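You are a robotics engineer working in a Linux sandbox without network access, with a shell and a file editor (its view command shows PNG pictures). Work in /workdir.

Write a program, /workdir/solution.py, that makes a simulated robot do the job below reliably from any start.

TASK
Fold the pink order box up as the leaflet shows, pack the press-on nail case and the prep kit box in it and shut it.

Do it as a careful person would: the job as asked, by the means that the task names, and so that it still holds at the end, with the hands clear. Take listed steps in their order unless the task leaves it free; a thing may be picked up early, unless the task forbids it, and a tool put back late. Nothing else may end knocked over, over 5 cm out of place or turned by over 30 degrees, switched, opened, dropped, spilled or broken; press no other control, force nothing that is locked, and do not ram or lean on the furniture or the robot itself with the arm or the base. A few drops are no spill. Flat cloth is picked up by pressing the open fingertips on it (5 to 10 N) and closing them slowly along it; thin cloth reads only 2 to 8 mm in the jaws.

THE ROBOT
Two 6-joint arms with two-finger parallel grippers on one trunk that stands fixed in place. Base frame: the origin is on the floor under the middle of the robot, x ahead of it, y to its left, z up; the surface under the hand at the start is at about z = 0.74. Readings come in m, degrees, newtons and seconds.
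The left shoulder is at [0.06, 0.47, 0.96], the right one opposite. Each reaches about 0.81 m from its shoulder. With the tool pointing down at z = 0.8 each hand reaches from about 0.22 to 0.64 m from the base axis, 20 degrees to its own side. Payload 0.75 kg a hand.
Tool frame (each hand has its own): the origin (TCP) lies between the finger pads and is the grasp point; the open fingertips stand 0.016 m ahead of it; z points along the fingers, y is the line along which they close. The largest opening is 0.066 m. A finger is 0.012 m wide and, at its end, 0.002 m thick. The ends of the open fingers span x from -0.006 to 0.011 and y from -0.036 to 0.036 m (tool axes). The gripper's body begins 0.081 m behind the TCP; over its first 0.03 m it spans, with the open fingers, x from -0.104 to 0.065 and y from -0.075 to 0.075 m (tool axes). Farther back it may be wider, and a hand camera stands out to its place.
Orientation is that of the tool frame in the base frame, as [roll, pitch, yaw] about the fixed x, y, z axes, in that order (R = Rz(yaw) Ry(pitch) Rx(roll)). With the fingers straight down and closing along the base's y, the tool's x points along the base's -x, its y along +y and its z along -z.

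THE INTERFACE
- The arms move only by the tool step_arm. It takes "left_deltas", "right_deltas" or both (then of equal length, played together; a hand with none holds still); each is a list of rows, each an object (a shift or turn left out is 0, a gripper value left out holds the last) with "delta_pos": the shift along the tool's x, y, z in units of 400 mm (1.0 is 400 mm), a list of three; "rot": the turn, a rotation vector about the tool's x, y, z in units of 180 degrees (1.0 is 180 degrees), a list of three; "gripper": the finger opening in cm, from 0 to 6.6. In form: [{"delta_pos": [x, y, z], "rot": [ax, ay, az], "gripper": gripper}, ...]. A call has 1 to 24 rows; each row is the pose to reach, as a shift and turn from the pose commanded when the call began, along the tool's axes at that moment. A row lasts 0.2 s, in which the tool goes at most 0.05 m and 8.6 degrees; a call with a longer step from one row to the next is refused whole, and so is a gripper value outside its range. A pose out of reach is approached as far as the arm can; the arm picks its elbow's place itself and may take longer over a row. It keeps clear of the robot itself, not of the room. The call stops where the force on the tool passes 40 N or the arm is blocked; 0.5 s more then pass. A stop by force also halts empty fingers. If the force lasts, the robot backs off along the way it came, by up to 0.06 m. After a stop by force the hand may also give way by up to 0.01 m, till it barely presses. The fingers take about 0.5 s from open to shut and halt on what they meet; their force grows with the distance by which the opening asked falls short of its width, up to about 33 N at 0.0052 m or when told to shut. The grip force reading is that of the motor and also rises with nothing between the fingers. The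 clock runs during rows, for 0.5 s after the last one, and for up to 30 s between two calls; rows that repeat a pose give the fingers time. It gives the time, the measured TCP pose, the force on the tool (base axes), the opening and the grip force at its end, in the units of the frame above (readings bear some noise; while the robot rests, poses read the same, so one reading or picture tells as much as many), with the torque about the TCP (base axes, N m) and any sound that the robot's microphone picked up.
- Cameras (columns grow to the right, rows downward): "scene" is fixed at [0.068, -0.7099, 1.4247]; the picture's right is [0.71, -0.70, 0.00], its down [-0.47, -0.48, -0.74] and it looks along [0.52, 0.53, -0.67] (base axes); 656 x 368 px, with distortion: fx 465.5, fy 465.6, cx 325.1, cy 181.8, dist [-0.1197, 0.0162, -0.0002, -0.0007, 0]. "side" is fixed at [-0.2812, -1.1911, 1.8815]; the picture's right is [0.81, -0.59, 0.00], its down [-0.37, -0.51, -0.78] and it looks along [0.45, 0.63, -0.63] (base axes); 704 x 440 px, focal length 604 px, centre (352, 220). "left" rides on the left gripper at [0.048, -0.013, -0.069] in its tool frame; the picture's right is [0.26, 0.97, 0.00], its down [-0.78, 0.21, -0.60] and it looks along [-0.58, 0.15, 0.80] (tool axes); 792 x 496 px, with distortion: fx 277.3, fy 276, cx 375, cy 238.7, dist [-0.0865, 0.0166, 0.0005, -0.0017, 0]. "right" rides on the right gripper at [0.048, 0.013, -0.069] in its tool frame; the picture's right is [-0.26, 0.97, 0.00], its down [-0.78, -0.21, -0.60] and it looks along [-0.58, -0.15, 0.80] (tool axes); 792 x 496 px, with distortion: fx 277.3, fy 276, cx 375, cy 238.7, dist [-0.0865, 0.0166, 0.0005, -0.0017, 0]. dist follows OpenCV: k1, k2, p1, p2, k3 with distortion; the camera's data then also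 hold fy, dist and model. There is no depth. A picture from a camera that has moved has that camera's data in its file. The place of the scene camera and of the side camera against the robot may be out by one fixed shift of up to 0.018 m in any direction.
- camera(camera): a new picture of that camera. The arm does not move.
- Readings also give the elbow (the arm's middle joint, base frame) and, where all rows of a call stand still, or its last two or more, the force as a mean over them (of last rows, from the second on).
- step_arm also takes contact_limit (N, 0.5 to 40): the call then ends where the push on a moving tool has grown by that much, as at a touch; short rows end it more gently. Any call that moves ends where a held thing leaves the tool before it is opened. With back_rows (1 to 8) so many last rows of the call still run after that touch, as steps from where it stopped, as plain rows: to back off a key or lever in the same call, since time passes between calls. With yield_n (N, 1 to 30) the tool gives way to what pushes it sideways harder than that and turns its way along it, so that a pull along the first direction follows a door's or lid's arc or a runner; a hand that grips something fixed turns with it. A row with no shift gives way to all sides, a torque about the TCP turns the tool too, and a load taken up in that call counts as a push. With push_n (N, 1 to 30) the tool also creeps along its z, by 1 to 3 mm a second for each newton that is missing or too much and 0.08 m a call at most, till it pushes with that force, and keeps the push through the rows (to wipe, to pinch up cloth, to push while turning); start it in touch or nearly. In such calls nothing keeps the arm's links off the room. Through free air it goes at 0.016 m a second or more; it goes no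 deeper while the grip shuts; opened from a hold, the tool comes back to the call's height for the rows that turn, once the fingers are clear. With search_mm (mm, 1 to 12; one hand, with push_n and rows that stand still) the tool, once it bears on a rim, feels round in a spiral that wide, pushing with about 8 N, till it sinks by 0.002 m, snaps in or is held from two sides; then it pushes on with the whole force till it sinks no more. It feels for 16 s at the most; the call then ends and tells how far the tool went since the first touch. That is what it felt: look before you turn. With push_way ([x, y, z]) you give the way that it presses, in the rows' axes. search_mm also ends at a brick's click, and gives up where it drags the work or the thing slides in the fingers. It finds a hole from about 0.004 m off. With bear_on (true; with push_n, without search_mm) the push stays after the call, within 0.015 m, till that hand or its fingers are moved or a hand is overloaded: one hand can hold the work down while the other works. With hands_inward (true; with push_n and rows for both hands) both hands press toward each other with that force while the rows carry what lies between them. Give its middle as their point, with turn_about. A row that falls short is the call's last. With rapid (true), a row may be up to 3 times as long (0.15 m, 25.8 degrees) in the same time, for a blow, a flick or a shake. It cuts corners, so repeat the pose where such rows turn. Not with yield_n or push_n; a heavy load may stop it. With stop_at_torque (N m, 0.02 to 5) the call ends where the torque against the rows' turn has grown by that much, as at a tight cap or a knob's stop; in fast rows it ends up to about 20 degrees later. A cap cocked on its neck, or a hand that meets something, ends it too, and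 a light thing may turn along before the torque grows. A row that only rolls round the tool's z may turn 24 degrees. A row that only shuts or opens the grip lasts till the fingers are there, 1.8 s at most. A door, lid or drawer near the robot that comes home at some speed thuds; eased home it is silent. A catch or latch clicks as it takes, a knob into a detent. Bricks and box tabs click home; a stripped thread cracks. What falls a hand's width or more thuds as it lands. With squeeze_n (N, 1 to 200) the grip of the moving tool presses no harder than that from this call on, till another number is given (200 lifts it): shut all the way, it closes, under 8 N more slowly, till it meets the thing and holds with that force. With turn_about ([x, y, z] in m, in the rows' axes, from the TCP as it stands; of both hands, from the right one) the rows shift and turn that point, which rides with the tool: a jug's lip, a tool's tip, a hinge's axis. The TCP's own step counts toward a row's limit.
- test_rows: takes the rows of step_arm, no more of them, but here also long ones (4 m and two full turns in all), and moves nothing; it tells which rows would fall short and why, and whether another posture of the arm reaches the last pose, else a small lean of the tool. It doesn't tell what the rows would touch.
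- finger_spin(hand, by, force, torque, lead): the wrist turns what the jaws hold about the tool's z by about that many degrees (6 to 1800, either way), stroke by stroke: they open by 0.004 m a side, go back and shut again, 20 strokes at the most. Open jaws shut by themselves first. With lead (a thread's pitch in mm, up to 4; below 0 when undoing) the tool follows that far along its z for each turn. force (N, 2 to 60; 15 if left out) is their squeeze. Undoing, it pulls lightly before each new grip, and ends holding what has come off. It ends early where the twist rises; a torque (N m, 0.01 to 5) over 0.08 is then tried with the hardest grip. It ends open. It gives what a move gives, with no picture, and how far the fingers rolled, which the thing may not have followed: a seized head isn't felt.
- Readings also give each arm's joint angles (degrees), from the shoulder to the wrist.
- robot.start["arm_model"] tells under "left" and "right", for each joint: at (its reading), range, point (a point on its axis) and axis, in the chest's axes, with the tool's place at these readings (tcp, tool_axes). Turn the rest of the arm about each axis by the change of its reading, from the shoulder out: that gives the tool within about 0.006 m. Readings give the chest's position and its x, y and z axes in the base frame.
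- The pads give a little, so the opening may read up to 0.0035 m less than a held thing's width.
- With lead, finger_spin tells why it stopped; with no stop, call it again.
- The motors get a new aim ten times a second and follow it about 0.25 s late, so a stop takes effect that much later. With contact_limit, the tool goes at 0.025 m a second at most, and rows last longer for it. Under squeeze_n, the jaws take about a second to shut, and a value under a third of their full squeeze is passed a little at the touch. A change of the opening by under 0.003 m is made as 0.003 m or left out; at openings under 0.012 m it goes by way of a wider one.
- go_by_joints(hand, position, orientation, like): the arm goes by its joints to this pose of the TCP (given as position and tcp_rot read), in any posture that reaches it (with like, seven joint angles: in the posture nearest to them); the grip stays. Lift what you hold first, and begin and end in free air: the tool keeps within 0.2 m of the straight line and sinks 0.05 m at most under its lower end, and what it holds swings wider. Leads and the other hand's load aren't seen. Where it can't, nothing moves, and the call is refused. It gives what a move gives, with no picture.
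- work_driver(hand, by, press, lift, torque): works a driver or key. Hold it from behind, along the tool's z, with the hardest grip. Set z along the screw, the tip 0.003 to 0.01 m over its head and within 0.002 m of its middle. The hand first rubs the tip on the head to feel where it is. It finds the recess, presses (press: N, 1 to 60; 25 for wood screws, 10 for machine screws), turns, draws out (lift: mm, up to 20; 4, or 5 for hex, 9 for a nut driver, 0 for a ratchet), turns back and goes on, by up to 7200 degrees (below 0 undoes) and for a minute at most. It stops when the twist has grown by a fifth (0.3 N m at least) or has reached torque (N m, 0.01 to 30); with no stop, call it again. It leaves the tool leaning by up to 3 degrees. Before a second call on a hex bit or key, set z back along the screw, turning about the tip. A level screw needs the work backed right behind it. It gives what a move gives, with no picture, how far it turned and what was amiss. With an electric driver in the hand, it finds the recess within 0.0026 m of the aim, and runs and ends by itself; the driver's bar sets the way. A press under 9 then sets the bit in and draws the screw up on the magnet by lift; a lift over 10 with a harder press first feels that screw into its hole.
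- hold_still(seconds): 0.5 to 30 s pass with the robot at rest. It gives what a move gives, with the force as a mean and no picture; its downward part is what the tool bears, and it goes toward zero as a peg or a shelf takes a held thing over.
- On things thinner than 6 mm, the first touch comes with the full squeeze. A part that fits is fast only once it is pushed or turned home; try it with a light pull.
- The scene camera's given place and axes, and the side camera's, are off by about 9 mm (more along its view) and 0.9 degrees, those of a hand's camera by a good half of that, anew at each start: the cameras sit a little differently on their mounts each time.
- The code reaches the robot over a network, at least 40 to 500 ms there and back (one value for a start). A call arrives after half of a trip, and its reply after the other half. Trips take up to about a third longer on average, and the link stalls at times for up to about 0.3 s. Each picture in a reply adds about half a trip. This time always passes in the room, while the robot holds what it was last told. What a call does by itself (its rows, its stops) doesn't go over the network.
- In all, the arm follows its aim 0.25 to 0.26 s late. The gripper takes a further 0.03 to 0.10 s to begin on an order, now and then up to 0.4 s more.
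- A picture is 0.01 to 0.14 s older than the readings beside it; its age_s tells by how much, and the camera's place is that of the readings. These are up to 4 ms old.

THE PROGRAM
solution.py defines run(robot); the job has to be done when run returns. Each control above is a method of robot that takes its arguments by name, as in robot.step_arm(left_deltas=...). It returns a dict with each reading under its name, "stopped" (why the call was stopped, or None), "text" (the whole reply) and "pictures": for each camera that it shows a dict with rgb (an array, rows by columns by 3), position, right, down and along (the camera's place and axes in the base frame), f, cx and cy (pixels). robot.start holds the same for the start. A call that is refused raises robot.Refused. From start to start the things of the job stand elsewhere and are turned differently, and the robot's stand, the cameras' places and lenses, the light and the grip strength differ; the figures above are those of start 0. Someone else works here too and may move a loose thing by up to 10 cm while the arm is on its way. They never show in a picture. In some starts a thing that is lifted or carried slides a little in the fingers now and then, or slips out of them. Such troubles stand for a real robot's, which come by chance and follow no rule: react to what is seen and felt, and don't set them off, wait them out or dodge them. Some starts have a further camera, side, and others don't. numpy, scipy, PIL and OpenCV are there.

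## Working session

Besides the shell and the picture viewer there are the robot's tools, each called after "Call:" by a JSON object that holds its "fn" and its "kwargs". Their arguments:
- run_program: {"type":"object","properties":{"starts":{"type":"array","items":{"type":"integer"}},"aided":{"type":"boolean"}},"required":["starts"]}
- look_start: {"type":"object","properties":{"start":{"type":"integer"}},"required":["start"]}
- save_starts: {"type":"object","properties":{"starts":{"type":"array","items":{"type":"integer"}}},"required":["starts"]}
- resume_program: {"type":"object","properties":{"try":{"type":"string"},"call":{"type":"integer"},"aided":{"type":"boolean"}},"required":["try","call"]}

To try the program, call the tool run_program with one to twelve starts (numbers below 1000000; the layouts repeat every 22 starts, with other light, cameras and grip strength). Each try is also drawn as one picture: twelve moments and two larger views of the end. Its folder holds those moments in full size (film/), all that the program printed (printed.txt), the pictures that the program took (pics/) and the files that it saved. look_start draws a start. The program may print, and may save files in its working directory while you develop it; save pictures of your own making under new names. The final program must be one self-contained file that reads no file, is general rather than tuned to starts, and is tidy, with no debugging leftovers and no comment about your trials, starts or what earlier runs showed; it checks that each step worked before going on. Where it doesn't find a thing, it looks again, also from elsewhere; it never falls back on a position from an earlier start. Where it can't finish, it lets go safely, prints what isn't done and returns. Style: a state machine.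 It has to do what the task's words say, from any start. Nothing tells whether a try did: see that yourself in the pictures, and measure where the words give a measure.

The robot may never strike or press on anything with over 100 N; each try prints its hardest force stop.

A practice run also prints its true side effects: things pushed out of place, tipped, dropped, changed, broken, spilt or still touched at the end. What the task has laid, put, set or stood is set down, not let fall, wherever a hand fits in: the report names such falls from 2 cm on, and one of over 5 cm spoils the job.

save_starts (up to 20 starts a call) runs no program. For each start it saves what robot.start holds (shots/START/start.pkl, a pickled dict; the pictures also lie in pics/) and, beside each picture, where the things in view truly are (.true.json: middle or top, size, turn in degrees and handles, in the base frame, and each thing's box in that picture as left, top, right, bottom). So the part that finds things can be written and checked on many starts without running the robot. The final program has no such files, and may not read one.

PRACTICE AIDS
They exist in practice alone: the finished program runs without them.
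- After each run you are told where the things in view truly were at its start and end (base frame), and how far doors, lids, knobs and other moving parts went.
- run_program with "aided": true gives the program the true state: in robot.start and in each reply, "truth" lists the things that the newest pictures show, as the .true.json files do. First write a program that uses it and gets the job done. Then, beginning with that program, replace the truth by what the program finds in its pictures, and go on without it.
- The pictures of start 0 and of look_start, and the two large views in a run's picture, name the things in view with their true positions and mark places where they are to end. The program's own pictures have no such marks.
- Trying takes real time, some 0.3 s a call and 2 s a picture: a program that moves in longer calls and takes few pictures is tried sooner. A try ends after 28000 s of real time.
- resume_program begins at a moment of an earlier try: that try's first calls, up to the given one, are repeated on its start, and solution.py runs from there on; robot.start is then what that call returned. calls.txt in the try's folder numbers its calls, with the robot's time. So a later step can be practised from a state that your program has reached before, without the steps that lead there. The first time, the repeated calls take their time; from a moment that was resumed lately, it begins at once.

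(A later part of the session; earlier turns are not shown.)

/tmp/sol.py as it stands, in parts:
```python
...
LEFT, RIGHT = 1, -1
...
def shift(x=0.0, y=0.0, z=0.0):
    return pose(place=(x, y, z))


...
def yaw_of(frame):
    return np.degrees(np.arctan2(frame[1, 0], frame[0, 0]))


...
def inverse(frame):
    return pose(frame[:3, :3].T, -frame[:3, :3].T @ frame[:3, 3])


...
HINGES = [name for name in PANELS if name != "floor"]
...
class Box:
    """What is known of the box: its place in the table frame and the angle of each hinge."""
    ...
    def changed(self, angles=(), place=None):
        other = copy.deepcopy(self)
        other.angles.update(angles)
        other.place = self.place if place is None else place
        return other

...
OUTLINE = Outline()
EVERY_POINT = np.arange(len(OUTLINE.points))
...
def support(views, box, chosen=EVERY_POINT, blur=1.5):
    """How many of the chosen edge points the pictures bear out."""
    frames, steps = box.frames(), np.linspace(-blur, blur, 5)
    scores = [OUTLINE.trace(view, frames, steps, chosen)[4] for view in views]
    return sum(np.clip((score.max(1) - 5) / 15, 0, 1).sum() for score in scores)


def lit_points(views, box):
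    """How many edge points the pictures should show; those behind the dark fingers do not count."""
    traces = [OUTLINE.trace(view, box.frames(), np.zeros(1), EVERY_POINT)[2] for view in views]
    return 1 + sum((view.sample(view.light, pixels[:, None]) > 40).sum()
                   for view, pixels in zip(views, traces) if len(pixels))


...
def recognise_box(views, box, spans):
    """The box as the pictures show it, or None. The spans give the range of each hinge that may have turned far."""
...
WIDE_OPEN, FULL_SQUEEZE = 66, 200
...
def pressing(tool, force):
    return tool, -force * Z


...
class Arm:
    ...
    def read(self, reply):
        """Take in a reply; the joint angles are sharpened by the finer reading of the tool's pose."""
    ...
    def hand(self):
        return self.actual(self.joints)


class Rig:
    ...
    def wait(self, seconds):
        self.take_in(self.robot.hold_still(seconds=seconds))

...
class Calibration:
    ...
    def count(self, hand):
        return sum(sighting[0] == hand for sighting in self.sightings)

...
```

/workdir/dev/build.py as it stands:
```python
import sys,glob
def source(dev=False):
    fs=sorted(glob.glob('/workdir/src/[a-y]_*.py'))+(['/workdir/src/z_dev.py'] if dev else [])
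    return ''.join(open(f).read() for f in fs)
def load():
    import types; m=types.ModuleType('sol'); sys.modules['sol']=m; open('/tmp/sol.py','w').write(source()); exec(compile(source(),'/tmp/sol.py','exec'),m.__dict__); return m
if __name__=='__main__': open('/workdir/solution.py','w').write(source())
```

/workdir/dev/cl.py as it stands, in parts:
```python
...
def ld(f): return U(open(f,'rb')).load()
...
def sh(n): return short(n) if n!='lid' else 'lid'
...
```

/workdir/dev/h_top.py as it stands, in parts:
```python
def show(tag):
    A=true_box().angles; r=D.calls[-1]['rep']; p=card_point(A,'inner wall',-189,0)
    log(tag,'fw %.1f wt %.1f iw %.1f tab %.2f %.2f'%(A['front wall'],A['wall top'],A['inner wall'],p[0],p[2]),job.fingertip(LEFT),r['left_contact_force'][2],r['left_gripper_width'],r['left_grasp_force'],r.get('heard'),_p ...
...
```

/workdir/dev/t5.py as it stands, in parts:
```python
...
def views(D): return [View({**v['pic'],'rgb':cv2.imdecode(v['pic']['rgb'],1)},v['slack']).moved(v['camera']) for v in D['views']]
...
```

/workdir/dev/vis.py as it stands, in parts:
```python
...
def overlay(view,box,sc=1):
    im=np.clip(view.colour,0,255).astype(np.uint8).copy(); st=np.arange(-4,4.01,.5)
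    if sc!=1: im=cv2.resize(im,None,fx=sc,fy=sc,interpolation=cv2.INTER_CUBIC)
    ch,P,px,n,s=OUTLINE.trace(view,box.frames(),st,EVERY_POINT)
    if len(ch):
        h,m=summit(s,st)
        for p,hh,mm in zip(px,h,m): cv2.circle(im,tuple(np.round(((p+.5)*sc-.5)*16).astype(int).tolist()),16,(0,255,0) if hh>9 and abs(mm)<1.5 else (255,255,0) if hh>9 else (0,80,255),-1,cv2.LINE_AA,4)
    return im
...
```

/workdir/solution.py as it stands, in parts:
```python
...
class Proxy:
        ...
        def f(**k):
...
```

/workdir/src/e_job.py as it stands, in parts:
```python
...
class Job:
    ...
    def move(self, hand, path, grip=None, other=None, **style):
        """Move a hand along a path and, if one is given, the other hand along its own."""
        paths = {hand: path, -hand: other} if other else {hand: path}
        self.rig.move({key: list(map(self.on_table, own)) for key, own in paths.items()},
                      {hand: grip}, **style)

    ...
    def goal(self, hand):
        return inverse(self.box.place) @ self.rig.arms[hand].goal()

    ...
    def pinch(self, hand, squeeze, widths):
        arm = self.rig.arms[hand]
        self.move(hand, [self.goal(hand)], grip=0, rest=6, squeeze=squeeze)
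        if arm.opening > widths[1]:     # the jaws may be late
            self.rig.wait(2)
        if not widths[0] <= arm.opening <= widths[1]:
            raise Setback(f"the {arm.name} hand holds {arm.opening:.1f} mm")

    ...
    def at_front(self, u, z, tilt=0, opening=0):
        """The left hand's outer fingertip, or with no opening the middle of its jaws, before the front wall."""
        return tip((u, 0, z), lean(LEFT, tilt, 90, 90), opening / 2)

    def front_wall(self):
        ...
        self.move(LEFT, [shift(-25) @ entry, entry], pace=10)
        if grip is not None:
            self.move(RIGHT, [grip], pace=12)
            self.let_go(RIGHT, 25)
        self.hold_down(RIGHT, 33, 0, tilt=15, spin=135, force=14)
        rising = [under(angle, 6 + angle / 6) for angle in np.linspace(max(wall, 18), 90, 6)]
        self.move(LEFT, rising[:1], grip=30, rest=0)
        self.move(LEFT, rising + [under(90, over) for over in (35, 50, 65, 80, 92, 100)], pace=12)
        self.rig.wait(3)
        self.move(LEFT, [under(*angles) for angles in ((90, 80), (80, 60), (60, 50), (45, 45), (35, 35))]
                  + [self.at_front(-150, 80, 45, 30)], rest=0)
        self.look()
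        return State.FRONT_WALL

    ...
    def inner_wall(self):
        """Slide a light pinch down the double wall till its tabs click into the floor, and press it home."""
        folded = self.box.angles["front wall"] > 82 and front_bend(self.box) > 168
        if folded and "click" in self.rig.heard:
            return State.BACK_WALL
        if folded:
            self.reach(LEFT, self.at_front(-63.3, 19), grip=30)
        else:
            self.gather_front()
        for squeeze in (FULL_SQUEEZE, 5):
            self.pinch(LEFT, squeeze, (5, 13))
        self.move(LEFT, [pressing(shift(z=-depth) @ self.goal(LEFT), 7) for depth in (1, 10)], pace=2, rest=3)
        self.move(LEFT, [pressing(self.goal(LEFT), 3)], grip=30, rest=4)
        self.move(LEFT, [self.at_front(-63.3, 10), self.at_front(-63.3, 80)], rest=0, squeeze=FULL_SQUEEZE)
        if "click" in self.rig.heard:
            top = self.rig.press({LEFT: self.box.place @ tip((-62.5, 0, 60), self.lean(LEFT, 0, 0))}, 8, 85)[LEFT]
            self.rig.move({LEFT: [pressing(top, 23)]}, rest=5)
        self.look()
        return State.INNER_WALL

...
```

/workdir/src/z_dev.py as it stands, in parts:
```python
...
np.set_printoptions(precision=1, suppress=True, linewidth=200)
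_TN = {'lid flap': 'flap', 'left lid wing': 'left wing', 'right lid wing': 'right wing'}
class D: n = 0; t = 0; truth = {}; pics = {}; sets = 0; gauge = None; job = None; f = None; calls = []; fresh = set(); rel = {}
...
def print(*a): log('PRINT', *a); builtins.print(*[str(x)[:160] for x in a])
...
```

```bash
cd /workdir; python3 - <<'E'
p='src/e_job.py'; s=open(p).read()
def rep(a,b):
    global s
    assert s.count(a)==1,(s.count(a),a); s=s.replace(a,b)
def section(start,end,new):
    global s
    i=s.index(start); j=s.index(end,i); s=s[:i]+new+s[j:]
rep('''        self.rig.wait(3)
        here = inverse(self.box.place) @ self.rig.arms[LEFT].hand()
        self.move(LEFT, [pressing(here, 2)], grip=19, rest=5)
        self.move(LEFT, [shift(z=14) @ here], pace=5)
''','')
section('        for squeeze in (FULL_SQUEEZE, 5):','        if "click" in self.rig.heard:\n            top','''        for _ in range(3):
            for squeeze in (FULL_SQUEEZE, 5):
                self.pinch(LEFT, squeeze, (5, 13))
            self.move(LEFT, [pressing(self.goal(LEFT), 7), pressing(self.at_front(-63.3, 8), 7)], pace=2, rest=3)
            self.move(LEFT, [pressing(self.goal(LEFT), 3)], grip=24, rest=5)
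            self.move(LEFT, [self.at_front(-63.3, z) for z in (9, 21)], pace=6, squeeze=FULL_SQUEEZE)
            if "click" in self.rig.heard:
                break
        self.move(LEFT, [self.at_front(-63.3, 80)], rest=0)
''')
open(p,'w').write(s)
E
cat dev/t5.py | head -30; cat dev/vis.py
```

```text
from cl import *
def views(D): return [View({**v['pic'],'rgb':cv2.imdecode(v['pic']['rgb'],1)},v['slack']).moved(v['camera']) for v in D['views']]
if __name__=='__main__':
    ims=[]
    for f in sorted(glob.glob('/workdir/runs/055_*/thing_*.pkl')):
        if 'start3' in f: continue
        D=ld(f); v=views(D)[0]; k=BOARD; ft=k.feature(v); s,p=match_thing(v,ft,k,D['near'],150,2.5,np.arange(-90,90,4)); s2,p2=match_thing(v,ft,k,p[:3,3],12,1.0,yaw_of(p)+np.arange(-4,4.1,1))
        print(f[18:],round(s,2),round(s2,2),(p2-D['true'])[:2,3],round(yaw_of(p2))); ims.append(np.clip(v.colour,0,255).astype(np.uint8))
    show(ims[:4],2,0.55)
import sys; sys.path.insert(0,'/workdir/dev')
import build,pickle,time,glob,json
build.load()
from sol import *
np.set_printoptions(precision=1,suppress=True,linewidth=200)
TN={'back wall':'back wall','front wall':'front wall','wall top':'wall top','inner wall':'inner wall','lid':'lid','lid flap':'flap'}
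for s in('left','right'):
    for k in('side','front ear','back ear'): TN[f'{s} {k}']=f'{s} {k}'
    TN[f'{s} lid wing']=f'{s} wing'
def true_box(tr,old=None):
    b=old.changed() if old else Box(np.eye(4))
    for t in tr:
        if t['name']=='pink order box': b.place=flat_pose(t['centre'][0]*1000,t['centre'][1]*1000,t['yaw']+90)
        elif 'now' in t and t['name'][15:] in TN: b.angles[TN[t['name'][15:]]]=t['now']
    return b
def overlay(view,box,sc=1):
    im=np.clip(view.colour,0,255).astype(np.uint8).copy(); st=np.arange(-4,4.01,.5)
    if sc!=1: im=cv2.resize(im,None,fx=sc,fy=sc,interpolation=cv2.INTER_CUBIC)
    ch,P,px,n,s=OUTLINE.trace(view,box.frames(),st,EVERY_POINT)
    if len(ch):
        h,m=summit(s,st)
        for p,hh,mm in zip(px,h,m): cv2.circle(im,tuple(np.round(((p+.5)*sc-.5)*16).astype(int).tolist()),16,(0,255,0) if hh>9 and abs(mm)<1.5 else (255,255,0) if hh>9 else (0,80,255),-1,cv2.LINE_AA,4)
    return im
def show(ims,cols=2,sc=1.0):
    h=max(i.shape[0] for i in ims);w=max(i.shape[1] for i in ims); W=np.zeros((h*((len(ims)+cols-1)//cols),w*cols,3),np.uint8)
    for k,i in enumerate(ims): W[k//cols*h:,k%cols*w:][:i.shape[0],:i.shape[1]]=i
    cv2.imwrite('/workdir/v.png',cv2.resize(W,None,fx=sc,fy=sc,interpolation=cv2.INTER_AREA)[...,::-1])
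def mm(M): M=M.copy(); M[:3,3]=M[:3,3]*1000-TABLE_TOP; return M
def short(n): return ''.join(w[0] for w in n.split())
```

```bash
cd /workdir/dev; cat > ev.py <<'E'
"""ev.py [glob] : evaluate recognise_box on saved looks"""
from t5 import *
import sol
from multiprocessing import Pool
def load(f):
    D=ld(f); V=views(D); b=Box(D['place']); b.angles.update(D['angles']); t=Box((D['gauge'] if D['gauge'] is not None else np.eye(4))@D['true'][0]); t.angles.update(D['true'][1]); return D,V,b,t
def errs(s,t):
    e={sh(k):s.angles[k]-t.angles[k] for k in HINGES}; e['over']=e.pop('wt')+e.pop('iw'); return e
def one(f):
    D,V,b,t=load(f); t0=time.process_time(); s=recognise_box(V,b,D['spans']); dt=time.process_time()-t0
    tag=f.split('runs/')[1].replace('_start','/').replace('look_0','').replace('.pkl','')+' '+D['state'][:6]
    if s is None: return tag+' NONE',{},99
    e=errs(s,t); P=inverse(t.place)@s.place; sup=support(V,s)
    return f"{tag} p({P[0,3]:.1f} {P[1,3]:.1f} {yaw_of(P):.1f}) sup {sup:.0f} {sup/lit_points(V,s):.2f} {dt:.1f}s "+' '.join(f'{k}{v:+.0f}' for k,v in e.items() if abs(v)>3.5),e,max(abs(v) for k,v in e.items())
if __name__=='__main__':
    fs=sorted(f for g in (sys.argv[2:] or ['*']) for f in glob.glob(f'/workdir/runs/{g}/look_*.pkl') if ld(f)['true'] is not None); lim=float(sys.argv[1])
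    R=Pool(2).map(one,fs)
    for r in R:
        if r[2]>lim: print(r[0])
    print(len(R),'looks')
E
python3 - <<'E'
from ev import *
D,V,b,t=load('/workdir/runs/056_start3/look_0280.pkl'); s=recognise_box(V,b,D['spans']); t.place=s.place
print(D['spans'],b.angles['right wing'])
show([overlay(v,t) for v in V],1,1.3)
ch=EVERY_POINT[OUTLINE.moves[OUTLINE.panel, HINGES.index('right wing')]]
print([(a,round(support(V,t.changed({'right wing':a}),ch,2.0),1)) for a in range(-5,110,5)])
E
```

```text
{'right wing': (-5, 107)} 92
[(-5, np.float32(35.3)), (0, np.float32(26.5)), (5, np.float32(20.1)), (10, np.float32(19.8)), (15, np.float32(1.0)), (20, np.float32(1.0)), (25, np.float32(1.2)), (30, np.float32(1.4)), (35, np.float32(1.7)), (40, np.float32(2.1)), (45, np.float32(2.4)), (50, np.float32(3.2)), (55, np.float32(4.1)), (60, np.float32(5.8)), (65, np.float32(6.0)), (70, np.float32(8.5)), (75, np.float32(12.5)), (80, np.float32(12.9)), (85, np.float32(11.6)), (90, np.float32(25.7)), (95, np.float32(28.7)), (100, np.float32(16.8)), (105, np.float32(10.0))]
```

View /workdir/v.png

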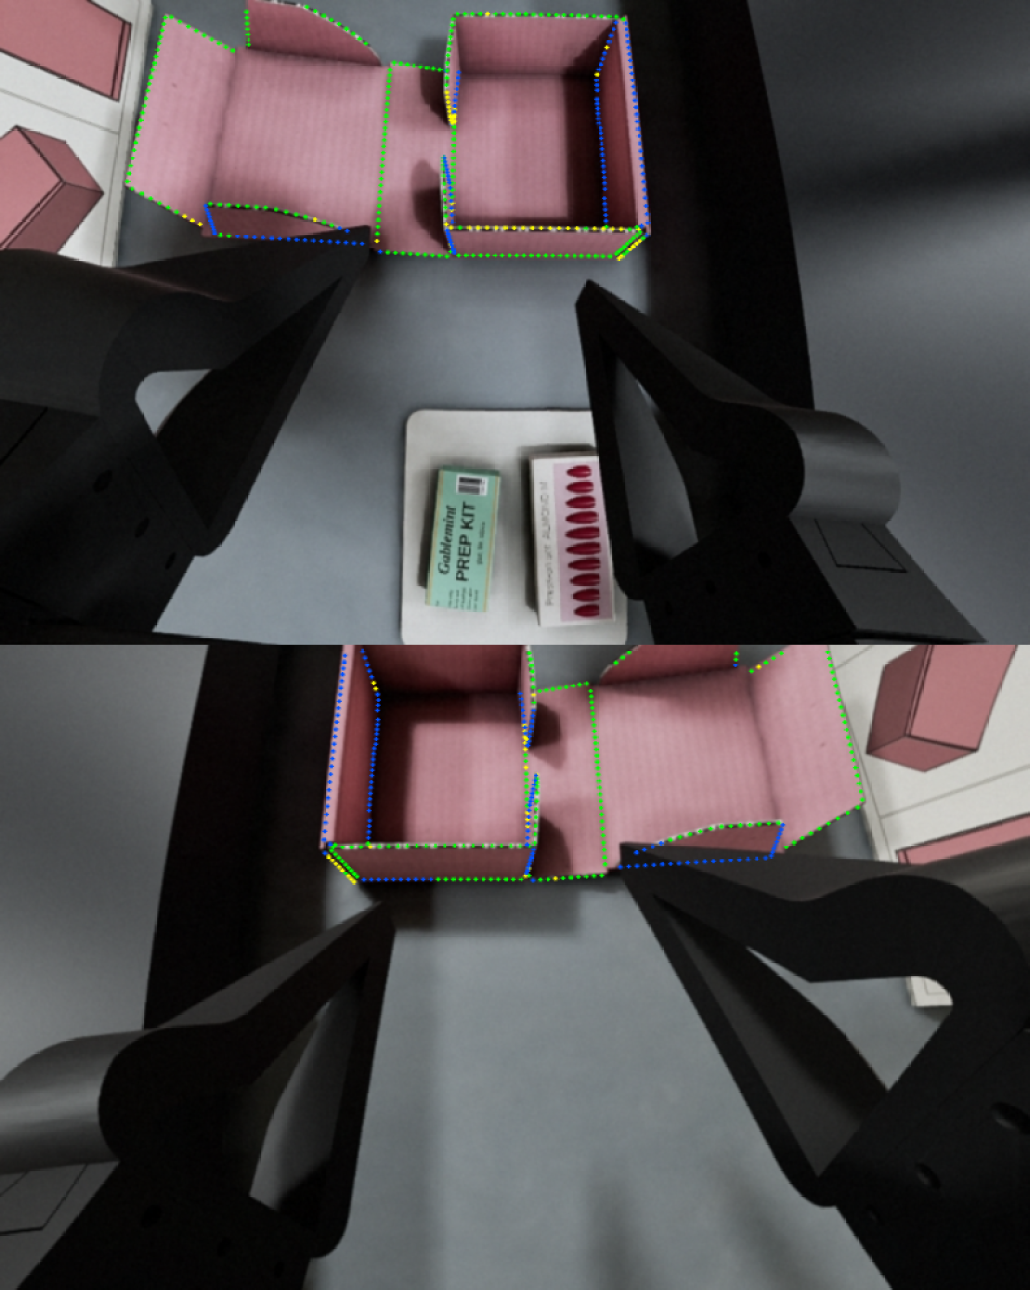

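```bash
cd /workdir; ls; wc -l src/*.py dev/*.py; cat src/a_model.py
```

```text
dev
pics
runs
shots
solution.py
src
start0
v.png
v2.png
   193 src/a_model.py
   338 src/b_vision.py
    67 src/c_things.py
   338 src/d_arms.py
   682 src/e_job.py
   131 src/z_dev.py
    14 dev/an1.py
    16 dev/an2.py
    11 dev/an3.py
    17 dev/an4.py
    48 dev/blank.py
     7 dev/build.py
    22 dev/cal.py
    18 dev/cam.py
    22 dev/cl.py
    24 dev/dry.py
    53 dev/dry2.py
    20 dev/ev.py
    31 dev/fing.py
    17 dev/g2.py
    89 dev/geo.py
    30 dev/geo_fit.py
    31 dev/h_lift.py
    19 dev/h_top.py
    89 dev/lib.py
    10 dev/mk.py
    13 dev/mont.py
    11 dev/o1.py
    18 dev/o10.py
    19 dev/o11.py
    21 dev/o2.py
    22 dev/o3.py
    23 dev/o4.py
    17 dev/o5.py
    12 dev/o6.py
    28 dev/o7.py
    11 dev/o8.py
    23 dev/o9.py
    18 dev/p1.py
   134 dev/rig.py
    22 dev/s1.py
    29 dev/s2.py
   530 dev/steps.py
    14 dev/t1.py
    10 dev/t2.py
    25 dev/t3.py
    12 dev/t4.py
     9 dev/t5.py
    23 dev/t6.py
     9 dev/t7.py
    29 dev/vis.py
  3419 total
"""Fold the pink order box, pack the nail case and the prep kit in it, and shut it.

Lengths are in mm, angles in degrees (joint angles in radians), forces in N.
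Poses are 4 x 4 matrices. The table frame is the robot's base frame, moved up to the table top.
The box frame lies under the middle of the box's floor: u toward the lid, v to the left, z up.
"""
import copy
import re
from collections import Counter, namedtuple
from enum import Enum

import cv2
import numpy as np
from scipy.optimize import least_squares
from scipy.spatial.transform import Rotation

LEFT, RIGHT = 1, -1
NAME = {LEFT: "left", RIGHT: "right"}
TABLE_TOP = np.array([0.0, 0.0, 740.0])
X, Y, Z = np.eye(3)


class Setback(Exception):
    """A step did not go as planned; it may be tried again after a new look."""


class GiveUp(Exception):
    """The job cannot be finished."""


# ---------------------------------------------------------------- geometry

def sin(angle):
    return np.sin(np.radians(angle))


def cos(angle):
    return np.cos(np.radians(angle))


def wrap(angle, period=360):
    return (angle + period / 2) % period - period / 2


def unit(vector):
    vector = np.asarray(vector, float)
    return vector / (np.linalg.norm(vector, axis=-1, keepdims=True) + 1e-12)


def rotation(vector):
    return cv2.Rodrigues(np.array(vector, float))[0]


def rotvec(matrix):
    return Rotation.from_matrix(matrix).as_rotvec()


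def about(axis, angle):
    return rotation(axis * np.radians(angle))


def pose(turn=np.eye(3), place=(0, 0, 0)):
    result = np.eye(4)
    result[:3, :3], result[:3, 3] = turn, place
    return result


def shift(x=0.0, y=0.0, z=0.0):
    return pose(place=(x, y, z))


def flat_pose(x, y, yaw):
    return pose(about(Z, yaw), (x, y, 0))


def yaw_of(frame):
    return np.degrees(np.arctan2(frame[1, 0], frame[0, 0]))


def pivot(turn, centre):
    return pose(turn, centre - turn @ centre)


def inverse(frame):
    return pose(frame[:3, :3].T, -frame[:3, :3].T @ frame[:3, 3])


def apply(frame, points):
    return np.asarray(points, float) @ frame[:3, :3].T + frame[:3, 3]


def between(first, last, part):
    turn = first[:3, :3] @ rotation(rotvec(first[:3, :3].T @ last[:3, :3]) * part)
    return pose(turn, first[:3, 3] + (last - first)[:3, 3] * part)


def offset(first, last):
    """Shift and rotation vector that lead from one pose to another."""
    return np.r_[(last - first)[:3, 3], rotvec(last[:3, :3] @ first[:3, :3].T)]


def apart(first, last):
    change = offset(first, last)
    return np.linalg.norm(change[:3]), np.degrees(np.linalg.norm(change[3:]))


# ---------------------------------------------------------------- the card

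HALF_CARD = 1.25
Panel = namedtuple("Panel", "parent hinge cuts corners")


def die_cut():
    """The panels of the flat blank. A hinge runs so that a turn about it folds the panel in."""
    def mirror(line):
        return [(u, -v) for u, v in line]

    def across(parent, u, half, cuts=(), corners=()):
        way = np.sign(u)
        return Panel(parent, [(u, way * half), (u, -way * half)],
                     list(cuts) + [mirror(cut) for cut in cuts], list(corners) + mirror(corners))

    panels = {
        "floor": Panel(None, [], [], [(u, v) for u in (-66.7, 66.7) for v in (-86.5, 86.5)]),
        "front wall": across("floor", -66.7, 86.5, [[(-66.7, 89), (-123.6, 89)]]),
        "wall top": across("front wall", -123.6, 84.5, corners=[(-130.3, 84.3)]),
        "inner wall": across("wall top", -130.3, 84.3, [[(-130.3, 84.3), (-186, 82), (-186, 65)],
                                                        [(-189, 64), (-189, 33)], [(-186, 32), (-186, 0)]]),
        "back wall": across("floor", 66.7, 86.5, [[(66.7, 87.5), (123.7, 87.5)]]),
        "lid": across("back wall", 123.7, 82, corners=[(246.9, 82)]),
        "flap": across("lid", 246.9, 76, [[(246.9, 76), (294.5, 66), (294.5, 0)]]),
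    }
    ear = [(63.3, 142.3), (104, 142.3), (122.7, 132.8), (122.7, 90.5), (63.3, 90.5)]
    wing = [(134, 94), (140, 102), (158, 117.5), (184, 131), (222, 131), (238, 83)]
    left = {
        "side": ("floor", [(-63.3, 86.5), (63.3, 86.5)], [(-63.3, 144), (63.3, 144)]),
        "front ear": ("side", [(-63.3, 90.5), (-63.3, 142.3)], [(-u, v) for u, v in ear]),
        "back ear": ("side", [(63.3, 142.3), (63.3, 90.5)], ear),
        "wing": ("lid", [(131.5, 82), (238, 82)], wing),
    }
    for name, (parent, hinge, cut) in left.items():
        prefix = parent == "side"
        panels["left " + name] = Panel("left " * prefix + parent, hinge, [cut], [])
        panels["right " + name] = Panel("right " * prefix + parent, mirror(hinge)[::-1], [mirror(cut)], [])
    return panels


PANELS = die_cut()
HINGES = [name for name in PANELS if name != "floor"]


def on_card(points):
    """Points of the flat blank, in the card's middle plane."""
    return np.c_[np.array(points, float), np.full(len(points), HALF_CARD)]


HINGE_LINES = {name: on_card(PANELS[name].hinge) for name in HINGES}


def panel_frames(angles):
    """For each panel, the motion from its place in the flat blank to its folded place."""
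    frames = {"floor": np.eye(4)}
    for name in HINGES:
        frames[name] = frames[PANELS[name].parent]
        if angles.get(name):
            start, end = HINGE_LINES[name]
            frames[name] = frames[name] @ pivot(about(unit(end - start), angles[name]), start)
    return frames


def card_point(angles, panel, u, v, inward=0.0):
    """Where a point of the flat blank lies in the box frame once the hinges stand at these angles."""
    return apply(panel_frames(angles)[panel], (u, v, HALF_CARD + inward))


class Box:
    """What is known of the box: its place in the table frame and the angle of each hinge."""

    def __init__(self, place):
        self.place = place
        self.angles = dict.fromkeys(HINGES, 0.0)

    def changed(self, angles=(), place=None):
        other = copy.deepcopy(self)
        other.angles.update(angles)
        other.place = self.place if place is None else place
        return other

    def frames(self):
        return self.place @ np.array(list(panel_frames(self.angles).values()))

    def point(self, panel, u, v):
        return card_point(self.angles, panel, u, v)
```

```bash
cd /workdir; cat src/b_vision.py
```

```text
# ---------------------------------------------------------------- pictures

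class View:
    """A picture, the pose of its camera in the table frame and how far that pose may be out."""

    def __init__(self, picture, slack=(9.0, 1.0)):
        self.focal = np.array([picture["f"], picture.get("fy", picture["f"])])
        self.centre = np.array([picture["cx"], picture["cy"]])
        self.distortion = picture.get("dist", np.zeros(5))
        axes = np.column_stack([picture["right"], picture["down"], picture["along"]])
        self.camera = pose(Rotation.from_matrix(axes).as_matrix(), np.array(picture["position"]) * 1000 - TABLE_TOP)
        self.slack = slack
        self.colour = cv2.GaussianBlur(np.asarray(picture["rgb"], np.float32), (0, 0), 0.6)
        self.light = self.colour.mean(2)
        self.magenta = self.colour @ np.float32([1, -2, 1])     # a warm or cold cast hardly changes it
        self.pink = 3 * self.magenta / (np.minimum(self.light, 130) + 30)      # about 1 on the card, 0 on the table

    def moved(self, camera):
        other = copy.copy(self)
        other.camera = camera
        return other

    def project(self, points):
        """Pixels of the points, and which of them lie in the picture."""
        local = apply(inverse(self.camera), points)
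        x, y = np.moveaxis(local[..., :2] / np.maximum(local[..., 2:], 1e-3), -1, 0)
        k1, k2, p1, p2, k3 = self.distortion
        r2 = np.minimum(x * x + y * y, 4)
        gain = 1 + r2 * (k1 + r2 * (k2 + r2 * k3))
        pixels = np.stack([x * gain + 2 * p1 * x * y + p2 * (r2 + 2 * x * x),
                           y * gain + 2 * p2 * x * y + p1 * (r2 + 2 * y * y)], -1) * self.focal + self.centre
        inside = (pixels > 4).all(-1) & (pixels < np.array(self.light.shape[::-1]) - 5).all(-1)
        return pixels, inside & (r2 < 4) & (local[..., 2] > 15)

    def slopes(self, points, normals):
        """How far each point's pixel moves along its normal for a mm along each axis."""
        pixels = self.project(points[:, None] + np.vstack([np.zeros(3), np.eye(3) * 0.1]))[0]
        return np.einsum("pak,pk->pa", pixels[:, 1:] - pixels[:, :1], normals) / 0.1

    @staticmethod
    def sample(image, pixels):
        pixels = np.clip(pixels, -9, 9999).astype(np.float32)
        return cv2.remap(image, pixels, None, cv2.INTER_LINEAR, borderMode=cv2.BORDER_REPLICATE)

    def plan(self, image, grid, height=0.0):
        """The image as seen from straight above on a level plane; zero where it shows nothing."""
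        pixels, inside = self.project(grid.points(height))
        return (self.sample(image, pixels).T * inside.T).T


class Grid:
    """A raster on the table: columns along x, rows along y."""

    def __init__(self, centre, reach, cell):
        self.cell = cell
        self.middle = int(reach / cell)
        self.corner = np.array(centre[:2], float) - self.middle * cell
        self.shape = (2 * self.middle + 1,) * 2

    def points(self, height):
        rows, columns = np.indices(self.shape)
        return np.dstack([self.corner[0] + columns * self.cell, self.corner[1] + rows * self.cell,
                          np.full(self.shape, height)])

    def paint(self, canvas, polygon, value):
        cells = np.round((polygon[:, :2] - self.corner) / self.cell * 16).astype(np.int32)
        cv2.fillConvexPoly(canvas, cells, value, shift=4)

    def slide(self, evidence, pattern, reach):
        """Match of the pattern with the evidence for every shift up to reach."""
        margin = int(reach / self.cell)
        padded = cv2.copyMakeBorder(evidence, *[margin] * 4, cv2.BORDER_CONSTANT, value=0)
        return cv2.matchTemplate(padded, pattern, cv2.TM_CCORR)

    def peak(self, match):
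        """The best match and its shift."""
        _, best, _, cell = cv2.minMaxLoc(match)
        return best, (np.array(cell) - np.array(match.shape[::-1]) // 2) * self.cell


def summit(scores, steps):
    """Height and place, finer than a step, of the highest score in each row."""
    rows = np.arange(len(scores))
    best = np.clip(scores.argmax(1), 1, scores.shape[1] - 2)
    before, top, after = (scores[rows, best + k] for k in (-1, 0, 1))
    fine = np.clip((before - after) / np.minimum(before - 2 * top + after, -1e-6), -1, 1)
    return top, steps[best] + fine * (steps[1] - steps[0]) / 2


def camera_mount(view, mount, opening):
    """The hand camera's pose in the tool frame, corrected by where it sees the fingertips."""
    points, ways, signs = [], [], []
    for side in (1, -1):
        near, far, outer = (np.array([x, side * (opening / 2 + y), 16])
                            for x, y in ((8.3, -0.44), (-1.35, -0.44), (8.3, 1.8)))
        for start, way, parts, sign in ((near, far - near, (0.2, 0.8), side),
                                        (outer, np.array([0.207, 0.415 * side, -1]), (2, 22), -side),
                                        (far, np.array([-0.35, 0.094 * side, -1]), (2, 22), side)):
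            points += [start + way * part for part in np.linspace(*parts, 8)]
            ways += [way] * 8
            signs += [sign] * 8
    points = np.array(points)
    view = view.moved(mount)
    along = unit(view.project(points + 0.01 * np.array(ways))[0] - view.project(points)[0])
    normals = along[:, ::-1] * [-1, 1] * np.array(signs)[:, None]

    shifts = np.stack(np.meshgrid(*[np.arange(-10, 10.1, 0.8)] * 3), -1).reshape(-1, 3)
    pixels = view.project(points - shifts[:, None])[0]
    brightness = np.log(view.light + 15)
    contrast = view.sample(brightness, pixels + 2 * normals) - view.sample(brightness, pixels - 2 * normals)
    mount = shift(*shifts[np.clip(contrast, -0.2, 0.7).mean(1).argmax()]) @ mount
    steps = np.arange(-5, 5.01, 0.25)
    for _ in range(4):
        view = view.moved(mount)
        profile = view.sample(view.light, view.project(points)[0][:, None] + normals[:, None] * steps[:, None])
        height, miss = summit(profile[:, 8:] - profile[:, :-8], steps[4:-4])
        slopes = -view.slopes(points, normals)
        weighted = slopes.T * (height > 15) / (1 + (miss / 0.8) ** 2)
        mount = shift(*np.linalg.solve(weighted @ slopes + 0.01 * np.eye(3), weighted @ miss)) @ mount
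    return mount, (height > 15).mean()


# ---------------------------------------------------------------- seeing the box

class Outline:
    """Points along the card's cut edges and folds, and the panels as screens that hide them."""

    def __init__(self):
        names = list(PANELS)
        self.polygons, rows = [], []
        self.borders = np.tile([0.0, 0.0, -1.0], (len(names), 8, 1))
        self.moves = np.zeros((len(names), len(HINGES)), bool)
        for index, (name, panel) in enumerate(PANELS.items()):
            corners = np.array(panel.hinge + panel.corners + sum(panel.cuts, []), np.float32)
            hull = cv2.convexHull(corners)[:, 0].astype(float)
            middle = hull.mean(0)
            self.polygons.append(on_card(hull))
            for k, (start, end) in enumerate(zip(hull, np.roll(hull, 1, 0))):
                out = self.outward(start, end, middle)
                self.borders[index, k] = *out, -out @ start
            lines = [(pair, index) for cut in panel.cuts for pair in zip(cut, cut[1:])]
            if panel.parent:
                parent = names.index(panel.parent)
                self.moves[index] = self.moves[parent]
                self.moves[index, index - 1] = True
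                lines.append((panel.hinge, parent))
            for line, neighbour in lines:
                start, end = np.array(line, float)
                length = np.linalg.norm(end - start)
                for distance in np.linspace(3, length - 3, int(length / 6) + 1) if length > 12 else ():
                    rows.append((start + (end - start) * distance / length,
                                 self.outward(start, end, middle), index, neighbour))
        places, outs, self.panel, self.neighbour = map(np.array, zip(*rows))
        self.points, self.outs = on_card(places), np.c_[outs, np.zeros(len(outs))]
        self.fold = self.panel != self.neighbour
        self.fluted = ~self.fold & (np.abs(self.outs[:, 1]) > 0.3)     # these edges show the pale core

    @staticmethod
    def outward(start, end, middle):
        normal = unit((end - start)[::-1] * [1, -1])
        return normal * np.sign(normal @ (start - middle))

    def hidden(self, frames, eye, points, chosen):
        turns, places = frames[:, :3, :3], frames[:, None, :3, 3]
        ends, start = (points - places) @ turns, (eye - places) @ turns
        part = (HALF_CARD - start[..., 2]) / (ends[..., 2] - start[..., 2] + 1e-9)
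        hits = start + (ends - start) * part[..., None]
        hits[..., 2] = 1
        within = (hits @ self.borders.transpose(0, 2, 1)).max(2) < 0
        return (within & (part > 0) & ((1 - part) * np.linalg.norm(points - eye, axis=1) > 2 + self.fold[chosen])).any(0)

    def trace(self, view, frames, steps, chosen):
        """Score, at these steps across each visible edge point, how much the picture looks like that edge."""
        turns = frames[self.panel[chosen], :3, :3]
        points = np.einsum("pij,pj->pi", turns, self.points[chosen]) + frames[self.panel[chosen], :3, 3]
        eye = view.camera[:3, 3]
        pixels, inside = view.project(points)
        seen = inside & ~self.hidden(frames, eye, points, chosen)
        chosen, turns, points, pixels = chosen[seen], turns[seen], points[seen], pixels[seen]
        if not len(chosen):
            return chosen, points, pixels, pixels, np.zeros((0, len(steps)))
        outs, faces = np.einsum("pij,pj->pi", turns, self.outs[chosen]), turns[:, :, 2]
        along = unit(view.project(points + np.cross(faces, outs))[0] - pixels)
        normals = along[:, ::-1] * [-1, 1]
        slopes = view.slopes(points, normals)
        sign = np.where((slopes * outs).sum(1) < 0, -1, 1)[:, None]
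        normals, slopes = normals * sign, slopes * sign

        fold, fluted = self.fold[chosen], self.fluted[chosen]
        others = np.einsum("pij,pj->pi", frames[self.neighbour[chosen], :3, :3], self.outs[chosen])
        facing = np.sign(((eye - points) * faces).sum(1))
        crease = fold & ((others * outs).sum(1) > cos(15)) & (facing > 0)
        rim = ~fold | ((slopes * others).sum(1) < 0)
        surface = HALF_CARD * facing * (slopes * faces).sum(1)
        start = np.select([crease | fluted, fold], [surface, HALF_CARD * np.linalg.norm(slopes, axis=1)], np.abs(surface))

        def across(image, distance, origin=start):
            return view.sample(image, pixels[:, None] + normals[:, None] * (origin[:, None] + steps + distance)[..., None])

        inner, outer = across(view.pink, -3), across(view.pink, 4)
        off_card = (inner > 0.45) & (outer < 0.45) & (across(view.light, 4) > 32)
        drop = (across(view.magenta, -1) - across(view.magenta, 1)) * off_card
        flanks = np.minimum(inner, outer)
        core = 30 * (flanks - across(view.pink, 0, 0 * start)) * (flanks > 0.45)
        groove = 3 * ((across(view.light, -3) + across(view.light, 3)) / 2 - across(view.light, 0)) * (flanks > 0.45)
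        scores = np.maximum.reduce([drop * rim[:, None], core * fluted[:, None], groove * crease[:, None]])
        keep = rim | crease
        return chosen[keep], points[keep], pixels[keep], normals[keep], scores[keep]


OUTLINE = Outline()
EVERY_POINT = np.arange(len(OUTLINE.points))
Fit = namedtuple("Fit", "box views support share certainty")


def locate_box(views, box, reach, turn):
    """Shift and turn the box on the table to where its silhouette covers the most pink."""
    grid = Grid(box.place[:3, 3], 340 + reach, 4.0)
    plans = [view.plan((np.clip((view.pink - 0.4) / 0.2, -1, 1) * (view.light > 25)).astype(np.float32), grid)
             for view in views]
    best = (-np.inf, box)
    for yaw in np.arange(-turn, turn + 1, 3):
        turned = box.changed(place=box.place @ flat_pose(0, 0, yaw))
        polygons = [apply(frame, polygon) for frame, polygon in zip(turned.frames(), OUTLINE.polygons)]
        match = 0
        for view, plan in zip(views, plans):
            eye, pattern = view.camera[:3, 3], np.zeros(grid.shape, np.float32)
            for polygon in polygons:
                grid.paint(pattern, eye + (polygon - eye) * eye[2] / np.maximum(eye[2] - polygon[:, 2:], 20), 1)
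            match = match + grid.slide(plan, pattern, reach)
        score, move = grid.peak(match)
        if score > best[0]:
            best = (score, turned.changed(place=shift(*move) @ turned.place))
    return best[1]


def support(views, box, chosen=EVERY_POINT, blur=1.5):
    """How many of the chosen edge points the pictures bear out."""
    frames, steps = box.frames(), np.linspace(-blur, blur, 5)
    scores = [OUTLINE.trace(view, frames, steps, chosen)[4] for view in views]
    return sum(np.clip((score.max(1) - 5) / 15, 0, 1).sum() for score in scores)


def lit_points(views, box):
    """How many edge points the pictures should show; those behind the dark fingers do not count."""
    traces = [OUTLINE.trace(view, box.frames(), np.zeros(1), EVERY_POINT)[2] for view in views]
    return 1 + sum((view.sample(view.light, pixels[:, None]) > 40).sum()
                   for view, pixels in zip(views, traces) if len(pixels))


def search_hinge(views, box, name, span):
    """Try one hinge at all angles within the span."""
    chosen = EVERY_POINT[OUTLINE.moves[OUTLINE.panel, HINGES.index(name)]]
    angles = np.arange(span[0], span[1] + 1, 2.5)
    scores = [support(views, box.changed({name: angle}), chosen, 2.0) - 0.03 * abs(angle - box.angles[name])
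              for angle in angles]
    return box.changed({name: angles[np.argmax(scores)]})


def refine_box(views, box, reaches, place_slack=(15, 5), hinge_slack=4.0, lifted=False):
    """Fit the box's pose and hinges, and small corrections of the cameras, to the edges nearby."""
    def spread(millimetres, degrees):
        return [millimetres] * 3 + [np.radians(degrees)] * 3

    slack = np.array(spread(*place_slack) + [np.radians(hinge_slack)] * len(HINGES)
                     + sum((spread(*view.slack) for view in views), []))
    if not lifted:
        slack[2:5] = 0.2, 0.001, 0.001
    total, first_camera = np.zeros(len(slack)), 6 + len(HINGES)
    for reach in reaches:
        frames, steps = box.frames(), np.arange(-reach, reach + 0.01, 0.5)
        lines = np.array([apply(frame, HINGE_LINES[name]) for frame, name in zip(frames[1:], HINGES)])
        axes = unit(lines[:, 1] - lines[:, 0])
        slopes, misses = [], []
        for index, view in enumerate(views):
            chosen, points, _, normals, scores = OUTLINE.trace(view, frames, steps, EVERY_POINT)
            height, miss = summit(scores, steps)
            good = (height > 9) & ((reach <= 12) | ~OUTLINE.fold[chosen])
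            chosen, points, slope = chosen[good], points[good], view.slopes(points, normals)[good]
            rows = np.zeros((len(points), len(slack)))
            rows[:, :6] = np.c_[slope, np.cross(points - box.place[:3, 3], slope)]
            rows[:, 6:first_camera] = (np.einsum("phk,pk->ph", np.cross(axes, points[:, None] - lines[:, 0]), slope)
                                       * OUTLINE.moves[OUTLINE.panel[chosen]])
            rows[:, first_camera + 6 * index:][:, :6] = -np.c_[slope, np.cross(points - view.camera[:3, 3], slope)]
            slopes.append(rows)
            misses.append(miss[good])
        slopes, misses, step = np.vstack(slopes), np.concatenate(misses), np.zeros(len(slack))
        noise = max(reach / 3, 1.5)
        for scale in (4, 2, 1, 1):
            weighted = slopes.T / (1 + ((misses - slopes @ step) / (scale * noise / 2)) ** 2) / noise ** 2
            certainty = weighted @ slopes + np.diag(slack ** -2)
            step = np.linalg.solve(certainty, weighted @ misses - total / slack ** 2)
        total += step

        def corrected(frame, change):
            return pose(rotation(change[3:6]) @ frame[:3, :3], frame[:3, 3] + change[:3])

        turned = {name: box.angles[name] + np.degrees(change) for name, change in zip(HINGES, step[6:])}
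        box = box.changed(turned, corrected(box.place, step))
        views = [view.moved(corrected(view.camera, step[first_camera + 6 * index:])) for index, view in enumerate(views)]
    borne_out = support(views, box)
    return Fit(box, views, borne_out, borne_out / lit_points(views, box), weighted @ slopes)


def resect(view, blank):
    """Where the camera stands against the flat blank, or None; it may be tilted by some degrees more than is known."""
    def guesses():
        yield view
        for tilt in [(0, 0)] + [(size * cos(way), size * sin(way)) for size in (3, 6) for way in range(0, 360, 60)]:
            tilted = view.moved(pivot(rotation(np.radians([*tilt, 0])), view.camera[:3, 3]) @ view.camera)
            yield tilted.moved(blank.place @ inverse(locate_box([tilted], blank, 120, 15).place) @ tilted.camera)

    best = None
    for guess in guesses():
        fit = refine_box([guess], blank, (24, 20, 12, 12, 8, 5, 4, 3), (0.01, 0.01), 0.01)
        best = fit if best is None or fit.support > best.support else best
        if best.share > 0.78 and best.support > 120:
            break
    return best if best.share > 0.6 and best.support > 100 else None


def height_of(box):
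    return max(apply(frame, polygon)[:, 2].max() for frame, polygon in zip(box.frames(), OUTLINE.polygons))


def recognise_box(views, box, spans):
    """The box as the pictures show it, or None. The spans give the range of each hinge that may have turned far."""
    def fit_from(guess):
        guess = guess.changed(place=refine_box(views, guess, (20, 12, 8), hinge_slack=1.0).box.place)
        for name, span in spans.items():
            guess = search_hinge(views, guess, name, span)
        return refine_box(views, guess, (8, 5, 4, 3))

    fits = [fit_from(box), fit_from(locate_box(views, box, 120, 15))]
    best = max(fits, key=lambda fit: fit.support)
    return best.box if best.support > 80 else None
```

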